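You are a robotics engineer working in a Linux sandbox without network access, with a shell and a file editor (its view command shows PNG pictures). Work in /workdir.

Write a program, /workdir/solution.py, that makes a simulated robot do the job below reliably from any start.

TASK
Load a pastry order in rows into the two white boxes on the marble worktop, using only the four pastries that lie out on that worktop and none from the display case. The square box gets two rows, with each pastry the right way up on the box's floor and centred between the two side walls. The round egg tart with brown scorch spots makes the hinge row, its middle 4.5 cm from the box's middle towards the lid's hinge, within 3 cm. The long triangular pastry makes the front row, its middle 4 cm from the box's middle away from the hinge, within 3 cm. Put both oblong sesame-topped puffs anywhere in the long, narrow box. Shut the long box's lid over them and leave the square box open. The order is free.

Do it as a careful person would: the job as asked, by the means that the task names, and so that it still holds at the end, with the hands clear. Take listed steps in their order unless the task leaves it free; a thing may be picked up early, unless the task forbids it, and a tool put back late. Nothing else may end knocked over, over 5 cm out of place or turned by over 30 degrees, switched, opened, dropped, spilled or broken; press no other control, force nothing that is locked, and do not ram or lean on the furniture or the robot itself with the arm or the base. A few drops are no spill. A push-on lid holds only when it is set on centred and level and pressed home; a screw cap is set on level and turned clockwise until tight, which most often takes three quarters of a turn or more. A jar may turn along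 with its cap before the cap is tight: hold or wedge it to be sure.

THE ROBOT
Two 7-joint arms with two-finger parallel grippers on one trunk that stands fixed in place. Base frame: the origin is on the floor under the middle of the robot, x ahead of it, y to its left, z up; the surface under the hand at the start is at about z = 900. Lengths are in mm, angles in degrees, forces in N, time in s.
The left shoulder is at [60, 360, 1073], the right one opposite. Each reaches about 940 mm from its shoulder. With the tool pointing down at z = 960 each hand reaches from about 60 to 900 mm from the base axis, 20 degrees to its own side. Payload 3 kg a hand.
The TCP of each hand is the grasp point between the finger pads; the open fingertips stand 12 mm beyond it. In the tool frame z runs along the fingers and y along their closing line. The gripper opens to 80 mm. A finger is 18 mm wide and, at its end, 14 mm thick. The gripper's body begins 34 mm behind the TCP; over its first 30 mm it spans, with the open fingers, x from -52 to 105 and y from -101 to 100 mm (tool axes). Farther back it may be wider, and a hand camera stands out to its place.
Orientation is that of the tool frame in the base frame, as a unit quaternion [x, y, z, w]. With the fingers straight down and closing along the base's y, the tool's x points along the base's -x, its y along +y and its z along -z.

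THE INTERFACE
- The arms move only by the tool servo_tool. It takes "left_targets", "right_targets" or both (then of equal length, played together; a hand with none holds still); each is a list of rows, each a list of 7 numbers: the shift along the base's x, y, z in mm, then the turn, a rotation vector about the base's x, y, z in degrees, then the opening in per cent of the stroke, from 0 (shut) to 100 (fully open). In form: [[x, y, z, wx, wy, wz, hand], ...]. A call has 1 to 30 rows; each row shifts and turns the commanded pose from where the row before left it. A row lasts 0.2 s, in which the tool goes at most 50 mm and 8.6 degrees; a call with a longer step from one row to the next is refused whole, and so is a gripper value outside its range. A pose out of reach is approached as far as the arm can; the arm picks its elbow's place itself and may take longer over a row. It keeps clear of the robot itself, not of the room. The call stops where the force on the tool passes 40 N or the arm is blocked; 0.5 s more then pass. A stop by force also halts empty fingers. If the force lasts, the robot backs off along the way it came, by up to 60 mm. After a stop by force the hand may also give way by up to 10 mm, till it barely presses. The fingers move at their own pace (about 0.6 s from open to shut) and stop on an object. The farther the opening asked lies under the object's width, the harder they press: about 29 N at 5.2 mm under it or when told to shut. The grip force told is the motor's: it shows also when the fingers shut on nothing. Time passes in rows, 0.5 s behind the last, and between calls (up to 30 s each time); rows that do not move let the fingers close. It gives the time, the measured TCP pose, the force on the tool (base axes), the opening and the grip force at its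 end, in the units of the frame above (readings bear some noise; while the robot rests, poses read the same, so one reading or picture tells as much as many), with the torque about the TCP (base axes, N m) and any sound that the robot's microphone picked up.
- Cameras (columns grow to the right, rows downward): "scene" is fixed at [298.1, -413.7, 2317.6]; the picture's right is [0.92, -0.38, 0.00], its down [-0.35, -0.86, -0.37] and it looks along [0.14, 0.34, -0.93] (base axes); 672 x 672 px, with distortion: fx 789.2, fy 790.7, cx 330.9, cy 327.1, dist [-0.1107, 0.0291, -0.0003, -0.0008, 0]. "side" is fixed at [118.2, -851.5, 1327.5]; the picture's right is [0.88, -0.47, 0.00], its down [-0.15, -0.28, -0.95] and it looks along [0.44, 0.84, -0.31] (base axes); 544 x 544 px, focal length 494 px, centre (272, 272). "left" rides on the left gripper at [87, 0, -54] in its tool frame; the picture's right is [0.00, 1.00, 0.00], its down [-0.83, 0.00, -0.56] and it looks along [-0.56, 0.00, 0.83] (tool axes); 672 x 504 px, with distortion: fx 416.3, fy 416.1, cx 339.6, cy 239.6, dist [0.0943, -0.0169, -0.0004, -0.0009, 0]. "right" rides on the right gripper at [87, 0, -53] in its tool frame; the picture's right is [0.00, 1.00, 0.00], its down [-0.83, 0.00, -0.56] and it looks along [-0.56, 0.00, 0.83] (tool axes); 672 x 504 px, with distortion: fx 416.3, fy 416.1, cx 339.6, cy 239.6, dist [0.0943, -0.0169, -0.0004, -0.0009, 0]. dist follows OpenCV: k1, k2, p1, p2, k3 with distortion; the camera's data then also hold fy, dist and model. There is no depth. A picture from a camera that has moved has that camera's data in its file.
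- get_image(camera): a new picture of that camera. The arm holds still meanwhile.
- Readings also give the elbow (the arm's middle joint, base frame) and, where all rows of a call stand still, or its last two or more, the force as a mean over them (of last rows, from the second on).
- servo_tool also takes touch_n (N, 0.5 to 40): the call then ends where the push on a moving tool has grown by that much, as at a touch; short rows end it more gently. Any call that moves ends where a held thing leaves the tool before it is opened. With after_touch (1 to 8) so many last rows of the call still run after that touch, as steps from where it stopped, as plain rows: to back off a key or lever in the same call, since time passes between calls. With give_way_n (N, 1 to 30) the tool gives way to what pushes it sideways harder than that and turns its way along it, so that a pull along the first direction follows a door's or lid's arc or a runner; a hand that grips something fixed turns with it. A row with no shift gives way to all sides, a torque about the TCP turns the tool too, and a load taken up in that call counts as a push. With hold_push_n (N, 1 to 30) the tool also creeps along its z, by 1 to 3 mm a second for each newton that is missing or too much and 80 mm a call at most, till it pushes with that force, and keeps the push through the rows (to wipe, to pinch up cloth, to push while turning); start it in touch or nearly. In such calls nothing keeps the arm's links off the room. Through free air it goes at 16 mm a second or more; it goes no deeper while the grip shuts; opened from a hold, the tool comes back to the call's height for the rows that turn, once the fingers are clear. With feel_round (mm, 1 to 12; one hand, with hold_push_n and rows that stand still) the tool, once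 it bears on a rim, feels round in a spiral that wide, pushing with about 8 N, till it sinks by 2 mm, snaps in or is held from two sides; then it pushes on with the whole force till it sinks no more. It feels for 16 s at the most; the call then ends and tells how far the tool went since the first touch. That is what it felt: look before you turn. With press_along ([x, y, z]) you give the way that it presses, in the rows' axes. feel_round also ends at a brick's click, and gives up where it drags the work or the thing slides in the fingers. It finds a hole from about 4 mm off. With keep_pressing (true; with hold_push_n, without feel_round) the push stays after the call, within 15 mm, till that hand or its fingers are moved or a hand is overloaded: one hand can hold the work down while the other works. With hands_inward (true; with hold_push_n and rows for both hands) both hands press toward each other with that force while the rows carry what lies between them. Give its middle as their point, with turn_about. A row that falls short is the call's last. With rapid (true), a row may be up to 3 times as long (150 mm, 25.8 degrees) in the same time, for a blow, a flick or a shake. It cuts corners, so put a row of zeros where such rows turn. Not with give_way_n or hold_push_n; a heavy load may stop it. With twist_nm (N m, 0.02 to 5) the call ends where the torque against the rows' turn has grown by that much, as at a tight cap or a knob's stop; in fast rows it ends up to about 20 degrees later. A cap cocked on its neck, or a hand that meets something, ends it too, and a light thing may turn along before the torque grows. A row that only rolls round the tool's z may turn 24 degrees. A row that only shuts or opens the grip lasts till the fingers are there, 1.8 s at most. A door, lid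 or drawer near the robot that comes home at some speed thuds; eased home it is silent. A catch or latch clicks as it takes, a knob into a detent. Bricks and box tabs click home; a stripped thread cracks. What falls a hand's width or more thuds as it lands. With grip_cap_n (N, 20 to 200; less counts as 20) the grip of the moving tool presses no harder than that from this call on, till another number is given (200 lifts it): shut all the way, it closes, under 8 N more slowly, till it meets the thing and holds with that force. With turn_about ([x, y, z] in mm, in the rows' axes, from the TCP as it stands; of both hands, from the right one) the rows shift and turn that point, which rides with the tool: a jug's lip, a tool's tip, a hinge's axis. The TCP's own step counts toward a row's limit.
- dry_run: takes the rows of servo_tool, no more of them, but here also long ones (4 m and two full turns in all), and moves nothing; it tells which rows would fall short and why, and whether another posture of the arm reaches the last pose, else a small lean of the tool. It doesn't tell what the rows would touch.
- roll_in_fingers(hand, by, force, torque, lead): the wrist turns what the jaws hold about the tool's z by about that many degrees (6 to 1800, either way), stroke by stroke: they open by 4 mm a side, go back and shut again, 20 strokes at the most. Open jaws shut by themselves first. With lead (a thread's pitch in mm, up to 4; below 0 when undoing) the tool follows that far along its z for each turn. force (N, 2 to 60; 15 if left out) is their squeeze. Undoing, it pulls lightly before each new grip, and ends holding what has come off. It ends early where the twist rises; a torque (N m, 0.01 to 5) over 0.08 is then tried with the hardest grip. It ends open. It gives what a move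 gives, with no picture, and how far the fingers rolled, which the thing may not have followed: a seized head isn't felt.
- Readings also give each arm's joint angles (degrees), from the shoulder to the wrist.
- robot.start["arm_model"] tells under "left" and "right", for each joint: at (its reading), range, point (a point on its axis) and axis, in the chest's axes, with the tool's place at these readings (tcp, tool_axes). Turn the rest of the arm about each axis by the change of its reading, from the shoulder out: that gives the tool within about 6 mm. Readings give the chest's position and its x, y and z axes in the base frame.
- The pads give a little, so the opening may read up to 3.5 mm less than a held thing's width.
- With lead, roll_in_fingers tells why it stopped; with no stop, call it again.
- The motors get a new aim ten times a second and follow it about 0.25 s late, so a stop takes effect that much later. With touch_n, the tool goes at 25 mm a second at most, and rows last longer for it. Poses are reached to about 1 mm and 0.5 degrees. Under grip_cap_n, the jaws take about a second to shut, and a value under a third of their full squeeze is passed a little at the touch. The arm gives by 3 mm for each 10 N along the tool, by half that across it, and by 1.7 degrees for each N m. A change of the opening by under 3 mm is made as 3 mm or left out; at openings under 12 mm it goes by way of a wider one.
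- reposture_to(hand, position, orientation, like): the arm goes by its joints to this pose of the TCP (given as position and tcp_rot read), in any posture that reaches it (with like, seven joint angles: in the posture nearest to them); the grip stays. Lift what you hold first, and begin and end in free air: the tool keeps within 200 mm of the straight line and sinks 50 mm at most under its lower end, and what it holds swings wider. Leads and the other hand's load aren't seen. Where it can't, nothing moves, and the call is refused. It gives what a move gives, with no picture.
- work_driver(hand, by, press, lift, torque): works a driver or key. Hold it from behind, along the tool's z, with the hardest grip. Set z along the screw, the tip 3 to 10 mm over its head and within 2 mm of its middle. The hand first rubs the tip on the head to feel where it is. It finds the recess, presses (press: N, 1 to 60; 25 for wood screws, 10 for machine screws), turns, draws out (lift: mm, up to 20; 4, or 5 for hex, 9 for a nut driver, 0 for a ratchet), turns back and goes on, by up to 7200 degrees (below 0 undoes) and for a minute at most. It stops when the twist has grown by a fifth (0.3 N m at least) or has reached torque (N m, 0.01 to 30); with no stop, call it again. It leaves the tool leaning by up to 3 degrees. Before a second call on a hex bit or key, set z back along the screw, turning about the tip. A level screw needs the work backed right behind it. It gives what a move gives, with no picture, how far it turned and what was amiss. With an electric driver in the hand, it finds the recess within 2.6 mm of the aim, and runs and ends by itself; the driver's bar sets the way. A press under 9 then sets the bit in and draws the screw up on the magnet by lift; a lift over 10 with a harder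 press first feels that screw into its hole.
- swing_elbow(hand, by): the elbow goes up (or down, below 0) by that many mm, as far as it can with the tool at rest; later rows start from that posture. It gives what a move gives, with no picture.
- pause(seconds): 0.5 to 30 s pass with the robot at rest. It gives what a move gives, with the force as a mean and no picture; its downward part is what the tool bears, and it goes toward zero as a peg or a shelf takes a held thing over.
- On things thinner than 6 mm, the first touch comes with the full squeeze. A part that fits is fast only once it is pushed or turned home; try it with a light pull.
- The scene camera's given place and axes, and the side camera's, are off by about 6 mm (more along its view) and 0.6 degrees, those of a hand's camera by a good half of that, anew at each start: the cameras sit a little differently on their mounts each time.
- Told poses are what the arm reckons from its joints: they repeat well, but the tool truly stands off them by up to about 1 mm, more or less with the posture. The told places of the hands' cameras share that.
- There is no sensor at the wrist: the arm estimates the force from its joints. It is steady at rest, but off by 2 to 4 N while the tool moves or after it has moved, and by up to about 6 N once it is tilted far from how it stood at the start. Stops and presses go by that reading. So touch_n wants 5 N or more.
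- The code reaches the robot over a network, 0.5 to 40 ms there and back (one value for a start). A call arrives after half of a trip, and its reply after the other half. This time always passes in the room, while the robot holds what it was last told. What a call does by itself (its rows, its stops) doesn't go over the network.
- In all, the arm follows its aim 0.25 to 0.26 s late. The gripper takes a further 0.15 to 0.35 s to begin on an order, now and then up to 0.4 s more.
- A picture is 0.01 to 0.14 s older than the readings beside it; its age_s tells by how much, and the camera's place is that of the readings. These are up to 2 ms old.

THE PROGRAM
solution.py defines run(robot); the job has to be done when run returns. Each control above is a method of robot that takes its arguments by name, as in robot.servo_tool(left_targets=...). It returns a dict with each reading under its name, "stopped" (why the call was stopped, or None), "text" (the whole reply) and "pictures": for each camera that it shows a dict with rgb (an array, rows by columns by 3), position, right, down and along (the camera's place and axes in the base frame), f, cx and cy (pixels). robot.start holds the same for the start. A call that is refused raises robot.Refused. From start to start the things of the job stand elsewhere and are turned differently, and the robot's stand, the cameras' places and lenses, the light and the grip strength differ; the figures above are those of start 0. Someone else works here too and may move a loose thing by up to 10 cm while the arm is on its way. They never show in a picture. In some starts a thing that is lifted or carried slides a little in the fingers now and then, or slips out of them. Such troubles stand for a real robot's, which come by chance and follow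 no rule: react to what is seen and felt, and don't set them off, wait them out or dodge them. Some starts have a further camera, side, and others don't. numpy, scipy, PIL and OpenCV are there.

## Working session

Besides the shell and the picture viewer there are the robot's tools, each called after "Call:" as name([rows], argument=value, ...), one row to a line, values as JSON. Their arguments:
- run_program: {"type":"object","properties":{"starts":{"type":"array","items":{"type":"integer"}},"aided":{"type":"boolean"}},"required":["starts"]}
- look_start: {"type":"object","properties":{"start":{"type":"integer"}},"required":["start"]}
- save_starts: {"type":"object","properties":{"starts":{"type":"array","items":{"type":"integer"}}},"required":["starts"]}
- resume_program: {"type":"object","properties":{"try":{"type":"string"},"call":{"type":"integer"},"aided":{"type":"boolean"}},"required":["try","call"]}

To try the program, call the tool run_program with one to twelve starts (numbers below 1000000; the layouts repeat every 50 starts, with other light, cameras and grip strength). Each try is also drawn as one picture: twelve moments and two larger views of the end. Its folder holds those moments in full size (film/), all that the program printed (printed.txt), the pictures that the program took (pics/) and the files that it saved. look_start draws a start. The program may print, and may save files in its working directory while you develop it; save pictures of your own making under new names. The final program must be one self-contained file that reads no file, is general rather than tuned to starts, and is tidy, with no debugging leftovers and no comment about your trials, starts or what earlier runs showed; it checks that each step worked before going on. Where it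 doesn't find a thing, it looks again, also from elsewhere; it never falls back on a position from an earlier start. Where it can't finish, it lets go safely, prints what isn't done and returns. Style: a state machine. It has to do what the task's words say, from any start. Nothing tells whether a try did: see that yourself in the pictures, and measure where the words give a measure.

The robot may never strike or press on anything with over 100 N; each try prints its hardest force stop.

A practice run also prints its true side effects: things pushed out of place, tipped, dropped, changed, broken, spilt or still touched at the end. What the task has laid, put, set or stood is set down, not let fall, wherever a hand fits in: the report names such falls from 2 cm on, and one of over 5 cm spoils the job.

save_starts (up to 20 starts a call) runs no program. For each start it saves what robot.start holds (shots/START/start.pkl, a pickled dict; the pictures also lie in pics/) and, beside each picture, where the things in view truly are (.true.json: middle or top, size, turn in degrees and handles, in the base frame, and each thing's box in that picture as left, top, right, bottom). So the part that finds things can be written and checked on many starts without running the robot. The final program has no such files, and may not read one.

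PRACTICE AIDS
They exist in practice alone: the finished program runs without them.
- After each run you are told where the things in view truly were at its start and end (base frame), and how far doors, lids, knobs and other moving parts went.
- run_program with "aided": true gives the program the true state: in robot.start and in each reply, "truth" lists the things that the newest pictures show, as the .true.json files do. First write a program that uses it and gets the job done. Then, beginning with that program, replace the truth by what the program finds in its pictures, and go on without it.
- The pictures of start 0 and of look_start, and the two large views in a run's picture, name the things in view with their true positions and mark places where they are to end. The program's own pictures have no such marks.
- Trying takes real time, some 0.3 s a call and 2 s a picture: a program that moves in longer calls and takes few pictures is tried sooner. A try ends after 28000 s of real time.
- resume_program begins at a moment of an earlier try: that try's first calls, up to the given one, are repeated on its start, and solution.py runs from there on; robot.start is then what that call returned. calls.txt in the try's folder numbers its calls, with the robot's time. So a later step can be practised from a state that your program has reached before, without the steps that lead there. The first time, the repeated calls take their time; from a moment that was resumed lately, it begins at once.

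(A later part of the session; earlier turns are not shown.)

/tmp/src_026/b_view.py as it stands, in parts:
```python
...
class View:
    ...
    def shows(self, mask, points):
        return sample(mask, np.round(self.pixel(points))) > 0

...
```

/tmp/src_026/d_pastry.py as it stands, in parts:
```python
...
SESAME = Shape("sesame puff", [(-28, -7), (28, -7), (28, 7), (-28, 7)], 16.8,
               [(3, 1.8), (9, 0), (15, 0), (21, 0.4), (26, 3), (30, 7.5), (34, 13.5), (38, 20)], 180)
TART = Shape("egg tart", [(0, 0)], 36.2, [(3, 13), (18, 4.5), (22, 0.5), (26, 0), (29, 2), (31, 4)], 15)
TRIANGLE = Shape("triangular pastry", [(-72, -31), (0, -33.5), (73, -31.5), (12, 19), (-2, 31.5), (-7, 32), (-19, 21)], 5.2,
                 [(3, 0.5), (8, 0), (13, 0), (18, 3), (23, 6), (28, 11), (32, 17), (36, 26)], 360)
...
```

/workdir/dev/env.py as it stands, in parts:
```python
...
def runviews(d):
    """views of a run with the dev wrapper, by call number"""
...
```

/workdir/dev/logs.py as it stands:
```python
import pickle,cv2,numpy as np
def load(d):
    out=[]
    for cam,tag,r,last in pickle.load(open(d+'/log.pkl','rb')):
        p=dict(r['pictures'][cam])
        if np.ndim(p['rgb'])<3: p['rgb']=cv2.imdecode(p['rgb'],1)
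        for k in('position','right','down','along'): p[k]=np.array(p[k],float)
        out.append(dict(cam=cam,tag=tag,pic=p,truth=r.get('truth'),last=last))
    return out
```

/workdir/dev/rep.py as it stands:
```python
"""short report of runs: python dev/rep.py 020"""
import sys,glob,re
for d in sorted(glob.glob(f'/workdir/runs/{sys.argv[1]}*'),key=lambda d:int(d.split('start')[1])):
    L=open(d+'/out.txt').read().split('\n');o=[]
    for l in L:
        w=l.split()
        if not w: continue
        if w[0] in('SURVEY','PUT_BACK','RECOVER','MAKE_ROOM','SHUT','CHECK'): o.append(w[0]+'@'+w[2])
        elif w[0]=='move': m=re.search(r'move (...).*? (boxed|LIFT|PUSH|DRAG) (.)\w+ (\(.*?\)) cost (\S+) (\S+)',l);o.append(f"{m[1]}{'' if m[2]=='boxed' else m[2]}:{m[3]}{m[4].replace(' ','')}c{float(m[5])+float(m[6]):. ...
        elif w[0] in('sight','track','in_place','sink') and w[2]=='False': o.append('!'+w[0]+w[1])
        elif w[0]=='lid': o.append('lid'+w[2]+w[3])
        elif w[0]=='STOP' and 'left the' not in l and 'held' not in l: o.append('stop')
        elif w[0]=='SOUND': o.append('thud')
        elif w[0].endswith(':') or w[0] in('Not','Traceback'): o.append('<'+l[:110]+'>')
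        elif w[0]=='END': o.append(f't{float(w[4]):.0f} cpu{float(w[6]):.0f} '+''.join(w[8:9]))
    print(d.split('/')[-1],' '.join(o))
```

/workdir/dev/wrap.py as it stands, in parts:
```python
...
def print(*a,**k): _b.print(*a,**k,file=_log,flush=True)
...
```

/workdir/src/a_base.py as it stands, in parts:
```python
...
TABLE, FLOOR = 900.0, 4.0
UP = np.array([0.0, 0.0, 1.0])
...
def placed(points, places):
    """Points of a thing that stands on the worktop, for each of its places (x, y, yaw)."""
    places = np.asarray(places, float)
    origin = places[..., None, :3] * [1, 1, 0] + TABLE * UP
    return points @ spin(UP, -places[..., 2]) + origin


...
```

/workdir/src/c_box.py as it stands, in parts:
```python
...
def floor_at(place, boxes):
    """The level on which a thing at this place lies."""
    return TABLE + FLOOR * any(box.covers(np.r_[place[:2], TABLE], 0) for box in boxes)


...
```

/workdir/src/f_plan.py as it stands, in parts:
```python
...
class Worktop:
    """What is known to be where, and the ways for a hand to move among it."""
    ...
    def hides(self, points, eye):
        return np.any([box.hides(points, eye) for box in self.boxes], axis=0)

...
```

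```bash
cd /workdir && dev/lg 031_start2 300 520 | cut -c1-150 | grep -v '^ *>' | head -100
```

```text
 track #300 True 0.94 z 953 tilt 0 err [-0.2 1.2 0. ] z 953 tilt 0
RELEASE call 302 t=397
LOCATE call 306 t=402
 ~308 l [668, 310, 1036, -90, 5, 0] n 1 top 1036 off 0.6 0.2 2s gap 76.8 sq 0.1
 in_place #311 True 0.51 [-0.2 0.2 -0.4] err [0.4 0.4 0.1] z 901 tilt 0
 sight #311 egg True 0.69 [668.7 293.8 274.1] err [0.7 0.8 0. ] z 919 tilt 0
CHOOSE call 311 t=407
MAKE_ROOM call 311 t=407
 ~313 l [659, 410, 1010, -86, 0, 0] n 1 top 1010 off 0.3 0.3 11s gap 79.6 sq 0.0
 ~321 l [683, 427, 1098, -120, 5, 0] n 1 top 1098 off 0.8 0.1 3s gap 34.0 sq 0.0
 ~326 l [623, 411, 1098, -30, 5, 0] n 1 top 1098 off 0.5 0.3 4s gap 79.9 sq 0.1
 ~330 l [639, 350, 1098, 60, 5, 0] n 2 top 1098 off 0.7 0.2 5s gap 79.9 sq 0.0
 box #331 square box 0.52 [661.6 374.1 184.1] lid 115 changed [-0.4 0.8 0. ] err [0.6 0.1 0.1] z 901 tilt 0 [115.0]
CHOOSE call 331 t=442
 move sesame puff boxed left (-13, 0) cost 0.2 7.9 [486.6 171.9 141.2] -> [688.5 83.4 209.7] cpu 4
APPROACH call 331 t=442
 ~336 l [480, 178, 989, -39, -13, 0] n 4 top 1100 off 0.4 0.3 10s gap 79.9 sq 0.0
 sight #339 ses True 0.99 [487.7 170.7 143.2] err [-1.3 1.7 0.2] z 919 tilt 0
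 sight #341 ses True 1.03 [488. 170.6 143.1] err [-1. 1.6 0.1] z 919 tilt 0
GRIP call 342 t=457
 sink #360 True 920.5 42.8 2.5
 pinch 2.26 gap 42.8
CARRY call 365 t=478
 track #367 True 0.97 z 934 tilt 0 err [-0.7 2.7 -0.9] z 935 tilt 0
 track #369 True 0.93 z 987 tilt 0 err [-0.2 2.8 -0.9] z 987 tilt 0
 ~371 l [481, 28, 1005, -94, -13, 0] n 1 top 1005 off 0.6 0.3 3s gap 42.8 sq 1.8
 track #372 True 0.71 z 1003 tilt 6 err [1.9 2.3 0.4] z 1001 tilt 4
 ~374 l [536, 28, 1100, -94, -13, 0] n 1 top 1100 off 0.5 0.3 3s gap 42.8 sq 1.8
 track #375 True 0.75 z 1098 tilt 6 err [2.2 2.3 1.2] z 1097 tilt 4
 ~377 l [588, 46, 1100, -103, -13, 0] n 1 top 1100 off 0.3 0.4 2s gap 42.8 sq 2.2
 track #378 True 0.76 z 1097 tilt 6 err [3. 1.8 1.2] z 1096 tilt 4
 ~380 l [618, 56, 1100, -108, -13, 0] n 1 top 1100 off 0.4 0.3 2s gap 42.8 sq 1.9
 track #381 True 0.75 z 1098 tilt 6 err [2.8 1.6 0.7] z 1096 tilt 4
 ~383 l [701, 83, 1100, -122, -13, 0] n 1 top 1100 off 0.4 0.1 3s gap 42.8 sq 1.8
 track #384 True 0.71 z 1098 tilt 6 err [ 2.6 1.1 -0.1] z 1096 tilt 4
 ~386 l [756, 83, 1005, -122, -13, 0] n 1 top 1005 off 0.3 0.1 3s gap 42.8 sq 1.8
 track #387 False 0.10 z 1003 tilt 6 err [ 2.6 1.3 -2.1] z 990 tilt 56
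PUT_BACK call 387 t=498
 pinch 2.06 gap 42.8
 ~393 l [756, 83, 1005, -122, -13, 0] n 1 top 1005 off 0.4 0.1 2s gap 42.8 sq 1.7
 pinch 1.98 gap 42.8
 ~399 l [701, 83, 1100, -122, -13, 0] n 1 top 1100 off 0.6 0.2 2s gap 42.8 sq 1.7
 pinch 1.78 gap 42.8
 ~405 l [618, 56, 1100, -108, -13, 0] n 1 top 1100 off 0.3 0.2 2s gap 42.8 sq 1.8
 pinch 1.82 gap 42.8
 ~411 l [588, 46, 1100, -103, -13, 0] n 1 top 1100 off 0.9 0.3 2s gap 42.8 sq 1.7
 pinch 1.68 gap 42.8
 ~417 l [536, 28, 1100, -94, -13, 0] n 1 top 1100 off 0.2 0.2 2s gap 42.8 sq 2.4
 pinch 2.04 gap 42.8
 ~423 l [481, 28, 1005, -94, -13, 0] n 1 top 1005 off 0.4 0.2 2s gap 42.8 sq 1.7
 pinch 1.84 gap 42.8
 STOP stopped in row 17 (left hand): the force on the tool changed by as much as was asked; the
RELEASE call 428 t=544
LOCATE call 432 t=549
 ~434 l [481, 43, 1034, -90, 5, 0] n 1 top 1034 off 0.4 0.1 2s gap 51.7 sq 0.0
 sight #437 ses True 0.95 [475.4 1.7 80.8] err [ 0.4 1.7 -0.2] z 919 tilt 0
CHOOSE call 437 t=554
 move sesame puff boxed left (-18, 0) cost 0.2 7.9 [475.4 1.7 80.8] -> [688.5 83.4 209.7] cpu 4
APPROACH call 437 t=554
 ~439 l [477, 14, 988, -99, -18, 0] n 1 top 988 off 0.6 0.2 7s gap 79.6 sq 0.0
 sight #442 ses True 1.01 [475.7 1.7 81.3] err [0.7 1.7 0.3] z 919 tilt 0
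 sight #444 ses True 1.14 [475.6 1.5 80.6] err [ 0.6 1.5 -0.4] z 919 tilt 0
GRIP call 445 t=565
 sink #463 True 919.0 42.5 2.5
 pinch 2.24 gap 42.5
CARRY call 468 t=587
 track #470 True 0.94 z 935 tilt 0 err [ 0.3 1.5 -0.8] z 935 tilt 0
 track #472 True 0.87 z 988 tilt 1 err [ 0.6 1.3 -0.4] z 988 tilt 0
 ~474 l [533, 69, 1100, -125, -18, 0] n 1 top 1100 off 0.4 0.2 3s gap 42.5 sq 2.5
 track #475 True 0.76 z 1101 tilt 1 err [ 1.4 1.1 -1.3] z 1100 tilt 0
 ~477 l [572, 69, 1100, -125, -18, 0] n 1 top 1100 off 0.4 0.2 2s gap 42.5 sq 2.0
 track #478 True 0.76 z 1101 tilt 2 err [ 1.1 1.7 -1.5] z 1101 tilt 0
 ~480 l [698, 69, 1100, -125, -18, 0] n 1 top 1100 off 0.2 0.2 3s gap 42.5 sq 2.6
 track #481 True 0.78 z 1101 tilt 2 err [ 0.7 1.8 -1. ] z 1101 tilt 0
 ~483 l [753, 69, 1005, -125, -18, 0] n 1 top 1005 off 0.7 0.2 3s gap 42.5 sq 2.0
 track #484 True 0.68 z 1006 tilt 1 err [2. 1.8 0.5] z 1006 tilt 0
 ~486 l [689, 83, 1015, -150, -18, 0] n 1 top 1015 off 0.4 0.3 3s gap 42.5 sq 1.9
SET_DOWN call 486 t=605
 track #487 True 0.74 z 1016 tilt 2 err [ 1.3 1.2 -1.2] z 1015 tilt 0
 in_place #487 True 0.50 [-0.6 -1.8 -0.1] err [ 0.3 -0.5 -0.4] z 901 tilt 0
 track #490 True 0.83 z 960 tilt 0 err [ 2.2 1.5 -1.6] z 961 tilt 0
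RELEASE call 492 t=612
LOCATE call 496 t=617
 ~498 l [675, 75, 1092, -150, 25, 0] n 1 top 1092 off 0.8 0.2 3s gap 52.4 sq 0.1
 in_place #501 True 0.49 [-1.4 1. 0.4] err [-0.2 0.5 0. ] z 901 tilt 0
 sight #501 ses True 0.72 [687.6 82.1 210.9] err [ 1.6 2.1 -0.1] z 923 tilt 0
CHOOSE call 501 t=622
SHUT call 501 t=622
 ~503 l [695, 45, 1064, -150, 25, 0] n 1 top 1064 off 0.7 0.3 2s gap 79.9 sq 0.0
 ~507 l [687, 103, 1116, -60, 5, 0] n 2 top 1116 off 0.2 0.3 4s gap 79.9 sq 0.1
 ~511 l [761, 29, 1116, -210, 5, 0] n 2 top 1116 off 0.7 0.2 6s gap 79.9 sq 0.0
 box #512 long box 0.44 [704.5 50.8 120.3] lid 98 changed [-0.3 0.3 0.2] err [-0.5 0.8 0.3] z 901 tilt 0 [112.9]
 ~519 l [350, 650, 1360, 45, 13, 0] n 6 top 1360 off 1.9 0.2 12s gap 79.9 sq 0.0
```

View /workdir/shots/2/pics/000_scene.png

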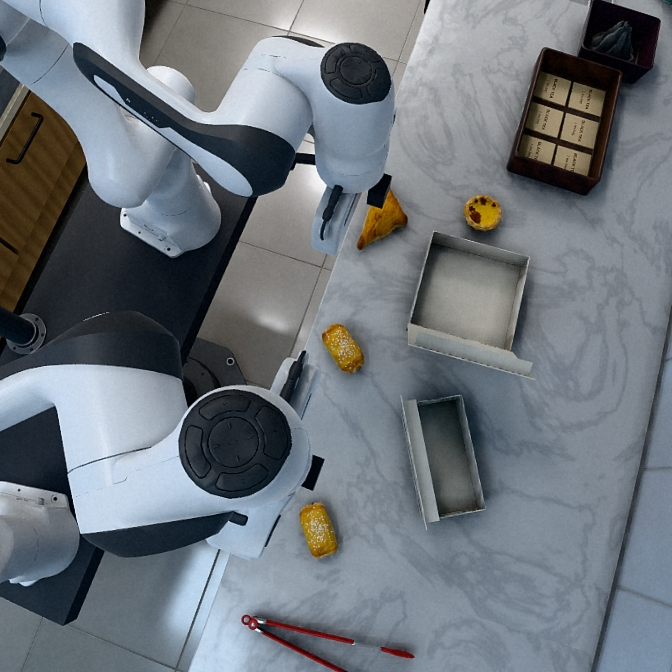

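```bash
cd /workdir && for d in runs/02[2-9]* runs/03*; do grep -n -B1 -A0 '^PUT_BACK' $d/out.txt 2>/dev/null | grep track | sed "s|^|$(basename $d) |" | cut -c1-140; done; python dev/rep.py 02[4-9] | cut -c1-420
```

```text
022_start34 174-  track #381 False 0.17 z 993 tilt 1 err [ 0.1 -0.4  0. ] z 992 tilt 1
022_start4 210-  track #567 False 0.13 z 993 tilt 0 err [ 1.8 -0.2  0. ] z 992 tilt 0
022_start4 242-  track #626 False 0.19 z 992 tilt 0 err [2.1 0.5 0. ] z 992 tilt 0
022_start4 274-  track #685 False 0.39 z 994 tilt 0 err [ 0.4 -0.1  0. ] z 995 tilt 0
022_start4 307-  track #745 False 0.13 z 993 tilt 0 err [ 1.5 -0.4  0. ] z 993 tilt 0
022_start4 339-  track #804 False 0.36 z 995 tilt 1 err [ 0.9 -1.4  0. ] z 995 tilt 0
025_start4 225-  track #494 False 0.02 z 988 tilt 1 err [ 5.   3.3 -8.7] z 975 tilt 55
026_start15 122-  track #329 False 0.02 z 991 tilt 0 err [-4.7 -0.1  0.7] z 977 tilt 60
026_start36 179-  track #420 False 0.00 z 992 tilt 2 err [ 150.3 -291.8  -11.1] z 918 tilt 0
026_start8 72-  track #201 False 0.28 z 954 tilt 0 err [-1.4 -1.3 -0.4] z 952 tilt 13
028_start15 140-  track #349 False 0.21 z 975 tilt 0 err [-1.6 -2.7 -3.8] z 918 tilt 0
028_start15 165-  track #397 False 0.26 z 984 tilt 2 err [-4.2 -1.6 -0.2] z 918 tilt 0
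029_start9 217-  track #456 False 0.28 z 984 tilt 1 err [1.1 1.2 0. ] z 984 tilt 0
029_start9 252-  track #521 False 0.29 z 989 tilt 0 err [0.3 0.3 0. ] z 989 tilt 0
029_start9 289-  track #592 False 0.18 z 991 tilt 0 err [1.2 0.2 0. ] z 991 tilt 0
031_start2 183-  track #387 False 0.10 z 1003 tilt 6 err [ 2.6  1.3 -2.1] z 990 tilt 56
026_start0 SURVEY@0 ses:r(-18,0)c8 sesDRAG:r(0,0)c0 ses:r(-18,-5)c13 SHUT@236 thud lid2[-0.0] tri:l(0,0)c6 triPUSH:l(0,0)c0 egg:l(-5,0)c2 CHECK@414 t563 cpu75 
024_start0 SURVEY@0 ses:r(-18,0)c8 <Traceback (most recent call last):> <    try: _run(_Count(robot))> <AttributeError: 'Pastry' object has no attribute 'oversize'> t177 cpu38 
029_start2 SURVEY@0 ses:l(-13,0)c8 <CARRY: no free way for the left hand> RECOVER@144 PUT_BACK@144 ses:l(-13,0)c8 <CARRY: no free way for the left hand> RECOVER@191 PUT_BACK@191 ses:l(-18,0)c8 <CARRY: no free way for the left hand> RECOVER@237 PUT_BACK@237 ses:l(-18,0)c8 <CARRY: no free way for the left hand> RECOVER@285 PUT_BACK@285 ses:l(-13,0)c10 <CARRY: no free way for the left hand> RECOVER@333 PUT_BACK@333 ses:
029_start4 SURVEY@0 ses:l(-13,0)c8 sesLIFT:r(0,0)c1 ses:l(-13,0)c8 SHUT@288 thud lid1[-0.0] triDRAG:l(-33,0)c11 stop <SLIDE: the left hand did not get there: stopped in row 1 (left hand): the force on the tool passed its limit a> RECOVER@380 SURVEY@387 tri:l(0,0)c5 !sink#480 tri:l(0,0)c7 triPUSH:l(-13,0)c12 egg:l(-13,0)c5 CHECK@636 t854 cpu118 
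024_start4 SURVEY@0 ses:l(-18,0)c8 <Traceback (most recent call last):> <    try: _run(_Count(robot))> <AttributeError: 'Pastry' object has no attribute 'oversize'> t172 cpu37 
025_start4 SURVEY@0 ses:l(-18,0)c8 sesLIFT:r(0,0)c1 ses:l(-18,0)c8 SHUT@275 thud lid2[-0.0] triDRAG:l(-33,0)c9 stop triDRAG:l(-25,0)c6 triDRAG:l(-25,0)c4 tri:l(0,0)c6 !sink#453 tri:l(0,0)c8 !track#494 PUT_BACK@494 tri:l(0,0)c10 triPUSH:l(-13,0)c12 egg:l(-13,0)c5 CHECK@633 t837 cpu126 
027_start7 SURVEY@0 t587 cpu5 
024_start8 SURVEY@0 ses:r(-18,0)c8 <Traceback (most recent call last):> <    try: _run(_Count(robot))> <AttributeError: 'Pastry' object has no attribute 'oversize'> t193 cpu38 
026_start8 SURVEY@0 ses:r(-18,0)c8 ses:r(-18,5)c13 ses:r(-18,5)c15 !track#201 PUT_BACK@201 ses:r(-25,5)c16 SHUT@276 thud lid0[-0.0] triDRAG:l(-13,0)c2 triDRAG:l(-13,0)c2 triDRAG:l(-13,0)c2 tri:l(0,0)c6 triPUSH:l(-9,0)c6 egg:l(-13,0)c5 CHECK@551 t750 cpu105 
029_start9 SURVEY@0 ses:r(-13,0)c8 ses:r(-13,5)c15 SHUT@236 thud lid1[0.1] triDRAG:l(0,0)c3 tri:l(0,0)c5 triPUSH:l(-9,0)c6 egg:l(-18,0)c8 !track#456 PUT_BACK@456 egg:l(-18,0)c9 !track#521 PUT_BACK@521 egg:l(-13,0)c6 !track#592 PUT_BACK@592 egg:l(-13,0)c7 CHECK@683 t871 cpu118 
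024_start10 SURVEY@0 ses:l(-18,0)c9 ses:r(-18,0)c9 <Traceback (most recent call last):> <    try: _run(_Count(robot))> <AttributeError: 'Pastry' object has no attribute 'oversize'> t214 cpu56 
026_start10 SURVEY@0 ses:l(-18,0)c9 ses:r(-18,0)c9 ses:r(-18,0)c9 SHUT@230 thud lid1[-0.0] triDRAG:l(-25,0)c5 stop triDRAG:l(-33,0)c6 stop triDRAG:l(33,0)c6 tri:l(0,0)c6 !sink#412 tri:l(0,0)c8 triPUSH:l(-5,0)c2 egg:l(25,0)c13 CHECK@556 t791 cpu164 
027_start11 SURVEY@0 t595 cpu5 
026_start15 SURVEY@0 ses:l(-18,0)c9 ses:l(-25,0)c13 SHUT@229 lid0[-0.0] tri:l(-5,0)c13 !track#329 PUT_BACK@329 <PUT_BACK: the left arm was held up> RECOVER@335 stop SURVEY@347 tri:l(0,0)c6 triPUSH:l(0,0)c1 CHECK@487 <Not done: 1 egg tart not in its place.> t699 cpu97 
028_start15 SURVEY@0 ses:l(-13,0)c8 ses:l(-25,0)c14 ses:r(-13,5)c14 SHUT@255 thud lid0[-0.0] tri:l(0,5)c10 !track#349 PUT_BACK@349 tri:l(0,-5)c10 !track#397 PUT_BACK@397 tri:l(0,5)c13 triPUSH:l(0,0)c1 MAKE_ROOM@495 eggLIFT:l(42,0)c11 egg:l(-5,0)c2 CHECK@640 t866 cpu148 
024_start15 SURVEY@0 ses:l(-18,0)c9 <Traceback (most recent call last):> <    try: _run(_Count(robot))> <AttributeError: 'Pastry' object has no attribute 'oversize'> t200 cpu41 
026_start19 SURVEY@0 ses:l(-18,0)c9 sesDRAG:l(0,0)c0 ses:l(-18,0)c8 SHUT@227 thud lid0[-0.0] tri:l(0,0)c6 triPUSH:l(0,0)c1 egg:l(-18,0)c7 CHECK@410 t591 cpu106 
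029_start25 SURVEY@0 ses:r(-13,0)c8 sesPUSH:l(-25,0)c5 sesPUSH:l(-9,0)c2 ses:r(-13,0)c8 SHUT@301 lid1[-0.0] tri:l(0,5)c9
029_start35 SURVEY@0 ses:r(-13,0)c9 <CARRY: no free way for the right hand> RECOVER@126 PUT_BACK@126 ses:r(-18,0)c9 <CARRY: no free way for the right hand> RECOVER@171 PUT_BACK@171 ses:r(-13,0)c9 ses:r(-18,0)c9 <CARRY: no free way for the right hand> RECOVER@222 PUT_BACK@222 ses:r(-13,0)c11 <CARRY: no free way for the right hand> RECOVER@268 PUT_BACK@268 ses:r(-18,0)c11 <CARRY: no free way for the right hand> RECOVER
029_start36 SURVEY@0 ses:l(-13,0)c8 sesPUSH:r(0,0)c0 ses:l(-25,-5)c14 SHUT@280 thud lid1[0.1] triDRAG:l(0,0)c3 tri:l(-9,0)c8 triPUSH:l(-13,0)c14 egg:l(-18,0)c7 CHECK@517 t717 cpu117 
026_start36 SURVEY@0 ses:l(-18,0)c9 sesPUSH:r(0,0)c0 ses:l(-18,-5)c13 SHUT@263 thud lid1[-0.0] triDRAG:l(0,0)c0 triDRAG:l(0,0)c0 tri:l(-5,0)c7 !track#420 PUT_BACK@420 SURVEY@440 tri:l(-5,0)c8 triPUSH:r(-5,0)c2 stop triPUSH:r(-9,0)c6 triPUSH:r(-5,0)c5 stop triPUSH:r(-9,0)c7 egg:l(-18,0)c7 CHECK@710 t995 cpu165 
024_start36 SURVEY@0 ses:l(-18,0)c9 <Traceback (most recent call last):> <    try: _run(_Count(robot))> <AttributeError: 'Pastry' object has no attribute 'oversize'> t182 cpu40 
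```

```bash
cd /workdir && dev/lg 025_start4 485 520 | cut -c1-160; echo; dev/lg 026_start15 320 350 | cut -c1-160; echo; dev/lg 026_start36 400 442 | cut -c1-160; cat runs/026_start36/printed.txt | tail
```

```text
 sink #485 True 915.8 67.4 2.2
 pinch 2.04 gap 67.2
CARRY call 490 t=654
 >491 l [474, 423, 931, -94, 0, 0] off 0.8 0.3 el 1 F [ 2.2 0.6 -0.3] gap 67.2 sq 2.1
 track #492 True 0.92 z 934 tilt 1 err [ 3.9 -0.4 0.3] z 933 tilt 4
 >493 l [474, 423, 985, -94, 0, 0] off 1.0 0.3 el 1 F [ 0.3 1.5 -2.3] gap 67.2 sq 1.7
 track #494 False 0.02 z 988 tilt 1 err [ 5. 3.3 -8.7] z 975 tilt 55
PUT_BACK call 494 t=658
 pinch 1.82 gap 67.2
 >499 l [474, 423, 919, -94, 0, 0] off 0.5 0.2 el 1 F [2.3 1.4 2.4] gap 67.2 sq 2.1
RELEASE call 499 t=668
 >502 l [474, 423, 949, -94, 0, 0] off 0.9 0.2 el 1 F [ 2. -0.1 0.9] gap 77.3 sq 0.0
 >503 l [474, 423, 989, -94, 0, 0] off 1.1 0.3 el 1 F [ 1.5 -0.7 -0.4] gap 77.3 sq 0.2
LOCATE call 503 t=672
 ~505 l [485, 467, 1019, -120, -15, 0] n 1 top 1019 off 0.3 0.1 3s gap 77.3 sq 0.0
 sight #508 tri True 0.89 [472.8 422.7 266.6] err [ 0.8 -0.3 0.6] z 918 tilt 0
CHOOSE call 508 t=678
 move triangular pastry boxed left (0, 0) cost 1.7 8.7 [472.8 422.7 266.6] -> [644.4 255.2 86.5] cpu 1
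APPROACH call 508 t=678
 ~510 l [473, 426, 985, -93, 0, 0] n 1 top 985 off 0.2 0.2 4s gap 79.9 sq 0.0
 sight #511 tri True 0.85 [472.5 422. 266.1] err [ 0.5 -1. 0.1] z 918 tilt 0
 >512 l [473, 425, 945, -94, 0, 0] off 0.4 0.4 el 0 F [1. 0.3 1.6] gap 79.9 sq 0.1
 sight #513 tri True 0.87 [472.2 421.7 266.2] err [ 0.2 -1.3 0.2] z 918 tilt 0
 >514 l [472, 425, 945, -94, 0, 0] off 0.5 0.4 el 1 F [1. 0.5 1.6] gap 79.9 sq 0.1
GRIP call 514 t=684
 >515 l [472, 425, 915, -94, 0, 0] off 0.5 0.4 el 1 F [1.6 0. 2.7] gap 79.9 sq 0.0
 >518 l [472, 425, 942, -94, 0, 0] off 0.6 0.4 el 1 F [ 1.1 1.1 -0.6] gap 74.9 sq 0.1

CARRY call 320 t=442
 >321 l [432, 375, 933, -94, -5, 0] off 0.5 0.4 el 2 F [ 1. -0.2 -0.7] gap 67.0 sq 2.7
 track #322 True 0.95 z 933 tilt 0 err [-3.7 1.7 1.9] z 933 tilt 0
 >323 l [432, 378, 987, -94, -5, 0] off 0.9 0.4 el 3 F [1.6 0.9 1.5] gap 67.0 sq 2.9
 track #324 True 0.92 z 987 tilt 0 err [-3.4 1.8 1.9] z 987 tilt 0
 ~328 l [601, 264, 992, -12, -5, 0] n 3 top 992 off 0.1 0.3 8s gap 67.0 sq 1.8
SET_DOWN call 328 t=453
 track #329 False 0.02 z 991 tilt 0 err [-4.7 -0.1 0.7] z 977 tilt 60
PUT_BACK call 329 t=453
 pinch 1.96 gap 67.0
 >334 l [601, 264, 992, -13, -5, 0] off 0.1 0.0 el 1 F [-1. 1.8 0.7] gap 67.0 sq 2.3
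 STOP stopped (left hand): the held thing left the tool; the commanded pose is now the measured
PUT_BACK: the left arm was held up
RECOVER call 335 t=461
 STOP stopped in row 12 (left hand): the force on the tool changed by as much as was asked; the
 >336 l [535, 310, 921, -44, -5, 0] off 10.6 0.2 el 0 F [3.3 0.7 1.1] gap 65.9 sq 0.1
 >341 l [534, 311, 1001, -44, -5, 0] off 0.9 0.0 el 2 F [ 1.6 2. -0.7] gap 79.9 sq 0.0
 ~347 l [350, 650, 1360, 45, 13, 0] n 5 top 1360 off 0.4 0.2 9s gap 79.9 sq 0.1
SURVEY call 347 t=482
 found [('ses', [634.0, 33.0, 186.0]), ('ses', [641.0, -45.0, 186.0]), ('tri', [487.0, 353.0, 318.0]), ('egg', [649.0, 440.0, 14.0])] [array([689.3, 299.5, 366.

 sink #403 True 918.1 66.6 2.4
 pinch 2.42 gap 66.6
CARRY call 408 t=602
 STOP stopped in row 1 (left hand): the held thing left the tool; the commanded pose is now the
 >410 l [408, 244, 933, -86, -5, 0] off 0.8 0.1 el 2 F [-0.6 0.3 -1.2] gap 66.6 sq 2.4
 track #411 True 0.93 z 933 tilt 1 err [4.5 0.7 0.9] z 933 tilt 2
 >412 l [408, 248, 987, -86, -5, 0] off 0.8 0.2 el 2 F [-0.8 -1.3 -2.5] gap 66.6 sq 2.1
 track #413 True 0.89 z 987 tilt 2 err [3.4 1.2 0. ] z 988 tilt 2
 ~419 l [659, 118, 992, -90, -5, 0] n 5 top 992 off 0.6 0.3 12s gap 65.8 sq 0.0
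SET_DOWN call 419 t=618
 track #420 False 0.00 z 992 tilt 2 err [ 150.3 -291.8 -11.1] z 918 tilt 0
PUT_BACK call 420 t=618
 pinch 0.04 gap 65.8
RELEASE call 424 t=623
LOCATE call 426 t=626
 ~428 l [674, 136, 1031, -90, 5, 0] n 1 top 1031 off 0.3 0.4 2s gap 76.7 sq 0.1
 in_place #431 True 0.50 [ 0.2 -1.5 -0.2] err [ 1.5 0.3 -0.2] z 901 tilt 0
 sight #431 tri False 0.00 [659.5 119.2 89.8] err [ 151.5 -288.8 168.8] z 918 tilt 0
 ~434 l [738, 119, 1118, -180, 5, 0] n 2 top 1118 off 0.5 0.1 5s gap 79.8 sq 0.0
 sight #435 tri False 0.00 [659.5 119.2 89.8] err [ 151.5 -288.8 168.8] z 918 tilt 0
 ~439 l [611, 119, 1118, 0, 5, 0] n 3 top 1118 off 0.4 0.1 8s gap 79.8 sq 0.1
 sight #440 tri False 0.00 [659.5 119.2 89.8] err [ 151.5 -288.8 168.8] z 918 tilt 0
SURVEY call 440 t=644
 found [('ses', [637.0, -109.0, 240.0]), ('ses', [705.0, -145.0, 240.0]), ('egg', [554.0, 486.0, -1.0]), ('tri', [508.0, 408.0, 281.0])] [array([638.5, 120.7, 9
```

```bash
cd /workdir && export OMP_NUM_THREADS=1 OPENBLAS_NUM_THREADS=1 && python dev/rep.py 031_start35; grep -n 'sight.*False' runs/031_start35/out.txt | head -4; cat > /tmp/t.py <<'E'
exec(open('/workdir/dev/env.py').read())
import re
for d in ['031_start35','031_start2','031_start25','029_start36']:
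    V=runviews(d);w=Worktop();last=''
    for l in open(f'/workdir/runs/{d}/out.txt'):
        m=re.match(r'  box #(\d+) (\w+) box \S+ \[(.*?)\]',l)
        if m: getattr(w,m[2]).place=np.array(m[3].split(),float)
        if l.startswith('  lid'): w.long.lid=0
        if l.startswith('  move'): last=' '.join(l.split()[3:7])
        m=re.match(r'  sight #(\d+) (...) (\w+) (\S+) \[(.*?)\] (.*)',l)
        if m and V[int(m[1])].tag=='approach':
            v=V[int(m[1])]();sh={'ses':SESAME,'egg':TART,'tri':TRIANGLE}[m[2]];p=np.array(m[5].split(),float);sk=placed(sh.skin,p)+(floor_at(p,w.boxes)-TABLE)*UP
            vis=v.shows(v.free,sk)&~w.hides(sk,v.eye)
            print(d,m[1],m[2],last,m[3],m[4],f'z {v.tcp[2]:.0f} vis {vis.mean():.2f} baked {v.shows(v.baked,sk[vis]).mean():.2f}',m[6][:24])
E
python /tmp/t.py
```

```text
031_start35 SURVEY@0 ses:r(-13,0)c9 ses:r(-18,5)c15 SHUT@233 lid1[-0.0] tri:l(0,5)c16 triPUSH:l(25,0)c12 triPUSH:l(25,0)c13 triPUSH:l(25,0)c16 triPUSH:l(25,0)c18 triPUSH:l(33,0)c26 triPUSH:l(25,0)c19 triPUSH:l(33,0)c28 triPUSH:l(25,0)c21 CHECK@450 <Not done: 1 egg tart not in its place.> t608 cpu88 682
166:  sight #353 tri False 0.09 [694.6 143.3 300.4] err [-0.4 -0.7  0.4] z 922 tilt 0
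178:  sight #366 tri False 0.08 [694.2 143.2 300.4] err [-0.8 -0.8  0.4] z 922 tilt 0
190:  sight #379 tri False 0.08 [694.  143.1 300.4] err [-1.  -0.9  0.4] z 922 tilt 0
202:  sight #392 tri False 0.08 [694.1 143.  300.4] err [-0.9 -1.   0.4] z 922 tilt 0
031_start35 100 ses boxed right (-13, 0) True 0.99 z 989 vis 1.00 baked 0.85 err [-1.3  1.4  0.3] z 9
031_start35 102 ses boxed right (-13, 0) True 1.20 z 950 vis 1.00 baked 0.93 err [-1.7  1.8 -0.3] z 9
031_start35 170 ses boxed right (-18, 5) True 1.10 z 987 vis 1.00 baked 0.92 err [0.8 0.2 0.6] z 919 
031_start35 172 ses boxed right (-18, 5) True 1.20 z 950 vis 1.00 baked 0.93 err [ 1.   0.4 -0.4] z 9
031_start35 288 tri boxed left (0, 5) True 0.88 z 986 vis 1.00 baked 0.90 err [ 0.5 -0.7 -0.2] z 9
031_start35 290 tri boxed left (0, 5) True 0.88 z 946 vis 1.00 baked 0.93 err [ 0.8 -0.5  0. ] z 9
031_start35 351 tri PUSH left (25, 0) True 0.45 z 997 vis 0.76 baked 0.89 err [-0.4 -0.7  0.4] z 9
031_start35 353 tri PUSH left (25, 0) False 0.09 z 960 vis 0.38 baked 0.89 err [-0.4 -0.7  0.4] z 9
031_start35 364 tri PUSH left (25, 0) True 0.39 z 997 vis 0.78 baked 0.87 err [-0.8 -0.8  0.4] z 9
031_start35 366 tri PUSH left (25, 0) False 0.08 z 962 vis 0.39 baked 0.89 err [-0.8 -0.8  0.4] z 9
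031_start35 377 tri PUSH left (25, 0) True 0.39 z 997 vis 0.78 baked 0.90 err [-1.  -0.9  0.4] z 9
031_start35 379 tri PUSH left (25, 0) False 0.08 z 961 vis 0.38 baked 0.87 err [-1.  -0.9  0.4] z 9
031_start35 390 tri PUSH left (25, 0) True 0.38 z 998 vis 0.78 baked 0.89 err [-0.9 -1.   0.4] z 9
031_start35 392 tri PUSH left (25, 0) False 0.08 z 961 vis 0.38 baked 0.88 err [-0.9 -1.   0.4] z 9
031_start35 403 tri PUSH left (33, 0) True 0.48 z 995 vis 0.74 baked 0.89 err [ 0.  -1.   0.4] z 9
031_start35 405 tri PUSH left (33, 0) False 0.09 z 960 vis 0.32 baked 0.91 err [ 0.  -1.   0.4] z 9
031_start35 416 tri PUSH left (25, 0) True 0.40 z 997 vis 0.77 baked 0.89 err [-1.  -0.8  0.4] z 9
031_start35 418 tri PUSH left (25, 0) False 0.08 z 961 vis 0.38 baked 0.87 err [-1.  -0.8  0.4] z 9
031_start35 429 tri PUSH left (33, 0) True 0.46 z 994 vis 0.74 baked 0.89 err [-0.4 -0.7  0.4] z 9
031_start35 431 tri PUSH left (33, 0) False 0.09 z 961 vis 0.31 baked 0.89 err [-0.4 -0.7  0.4] z 9
031_start35 442 tri PUSH left (25, 0) True 0.39 z 997 vis 0.78 baked 0.88 err [-0.8 -1.   0.2] z 9
031_start35 444 tri PUSH left (25, 0) False 0.07 z 961 vis 0.39 baked 0.88 err [-0.8 -1.   0.2] z 9
031_start2 116 ses boxed left (-13, 0) True 0.95 z 989 vis 1.00 baked 0.83 err [ 1.  -0.5  0.4] z 9
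031_start2 118 ses boxed left (-13, 0) True 1.21 z 950 vis 1.00 baked 0.91 err [ 1.4 -1.1 -0.1] z 9
031_start2 184 tri boxed left (-5, 0) True 0.75 z 984 vis 0.96 baked 0.86 err [-0.4  0.1 -0.7] z 9
031_start2 186 tri boxed left (-5, 0) True 0.85 z 944 vis 0.98 baked 0.87 err [-0.3 -0.3 -0.4] z 9
031_start2 244 tri PUSH left (-9, 0) True 0.49 z 996 vis 0.82 baked 0.75 err [ 1.8  1.2 -0.2] z 9
031_start2 246 tri PUSH left (-9, 0) True 0.34 z 956 vis 0.79 baked 0.79 err [ 1.8  1.2 -0.2] z 9
031_start2 261 egg boxed left (-13, 0) True 0.99 z 990 vis 1.00 baked 0.80 err [0. 1. 0.] z 915 til
031_start2 263 egg boxed left (-13, 0) True 0.90 z 951 vis 1.00 baked 0.85 err [0.1 0.9 0. ] z 915 
031_start2 339 ses boxed left (-13, 0) True 0.99 z 989 vis 1.00 baked 0.86 err [-1.3  1.7  0.2] z 9
031_start2 341 ses boxed left (-13, 0) True 1.03 z 950 vis 1.00 baked 0.84 err [-1.   1.6  0.1] z 9
031_start2 442 ses boxed left (-18, 0) True 1.01 z 988 vis 1.00 baked 0.87 err [0.7 1.7 0.3] z 919 
031_start2 444 ses boxed left (-18, 0) True 1.14 z 950 vis 1.00 baked 0.85 err [ 0.6  1.5 -0.4] z 9
031_start25 108 ses boxed right (-13, 0) True 1.02 z 989 vis 1.00 baked 0.91 err [-0.4 -0.1  0.4] z 9
031_start25 110 ses boxed right (-13, 0) True 1.11 z 951 vis 1.00 baked 0.94 err [-0.2  0.2  0.7] z 9
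031_start25 187 ses PUSH left (-25, 0) True 0.62 z 988 vis 0.92 baked 0.89 err [1.8 1.7 1.8] z 919 
031_start25 189 ses PUSH left (-25, 0) True 0.91 z 952 vis 0.99 baked 0.88 err [3.1 1.2 2.7] z 919 
031_start25 204 ses PUSH left (-18, 0) True 0.66 z 990 vis 0.94 baked 0.89 err [2.  1.5 1.9] z 919 
031_start25 206 ses PUSH left (-18, 0) True 0.83 z 952 vis 1.00 baked 0.87 err [2.2 1.7 1.1] z 919 
031_start25 233 ses boxed right (-13, 0) True 0.98 z 989 vis 1.00 baked 0.82 err [1.7 2.5 0.8] z 919 
031_start25 235 ses boxed right (-13, 0) True 1.17 z 950 vis 1.00 baked 0.91 err [ 1.9  3.3 -0.1] z 9
031_start25 362 tri boxed left (0, 5) True 0.72 z 986 vis 0.95 baked 0.84 err [-0.2 -0.6 -0.6] z 9
031_start25 364 tri boxed left (0, 5) True 0.79 z 946 vis 0.97 baked 0.90 err [-0.  -0.3 -0.8] z 9
031_start25 422 tri PUSH left (0, 0) True 0.66 z 996 vis 0.87 baked 0.77 err [0.3 1.  0.1] z 922 
031_start25 424 tri PUSH left (0, 0) True 0.62 z 956 vis 0.89 baked 0.76 err [-0.1  0.9  0.3] z 9
031_start25 439 egg boxed left (-5, 0) True 1.00 z 991 vis 1.00 baked 0.85 err [-0.   0.3  0. ] z 9
031_start25 441 egg boxed left (-5, 0) True 0.99 z 991 vis 1.00 baked 0.84 err [0.2 0.4 0. ] z 915 
031_start25 443 egg boxed left (-5, 0) True 1.04 z 952 vis 1.00 baked 0.85 err [0.5 0.2 0. ] z 915 
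029_start36 99 ses boxed left (-13, 0) True 1.03 z 989 vis 1.00 baked 0.91 err [1.3 1.  0.4] z 919 
029_start36 101 ses boxed left (-13, 0) True 1.07 z 950 vis 1.00 baked 0.92 err [1.5 1.5 0.3] z 919 
029_start36 180 ses PUSH right (0, 0) True 0.49 z 992 vis 0.67 baked 0.79 err [-1.4  0.4  0. ] z 9
029_start36 182 ses PUSH right (0, 0) True 0.61 z 953 vis 0.72 baked 0.85 err [-1.9  1.   0.2] z 9
029_start36 210 ses boxed left (-25, -5) True 1.05 z 986 vis 1.00 baked 0.87 err [0.2 0.7 0.7] z 919 
029_start36 212 ses boxed left (-25, -5) True 1.45 z 949 vis 1.00 baked 0.92 err [1.2 0.8 0.7] z 919 
029_start36 338 tri DRAG left (0, 0) True 0.82 z 1014 vis 1.00 baked 0.90 err [-0.2  0.   0.2] z 9
029_start36 340 tri DRAG left (0, 0) True 0.78 z 974 vis 1.00 baked 0.91 err [ 0.1 -0.1  0.4] z 9
029_start36 375 tri boxed left (-9, 0) True 0.85 z 984 vis 1.00 baked 0.90 err [-0.  -0.7  0.1] z 9
029_start36 377 tri boxed left (-9, 0) True 0.90 z 944 vis 1.00 baked 0.91 err [-0.  -0.6  0.2] z 9
029_start36 443 tri PUSH left (-13, 0) True 0.56 z 1000 vis 0.88 baked 0.78 err [ 2.  -0.5 -0.5] z 9
029_start36 445 tri PUSH left (-13, 0) True 0.49 z 960 vis 0.90 baked 0.78 err [ 2.1 -0.5 -0.4] z 9
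029_start36 461 egg boxed left (-18, 0) True 0.99 z 989 vis 1.00 baked 0.94 err [0.7 1.  0. ] z 915 
029_start36 463 egg boxed left (-18, 0) True 1.02 z 951 vis 1.00 baked 0.93 err [1.  0.8 0. ] z 915 
```

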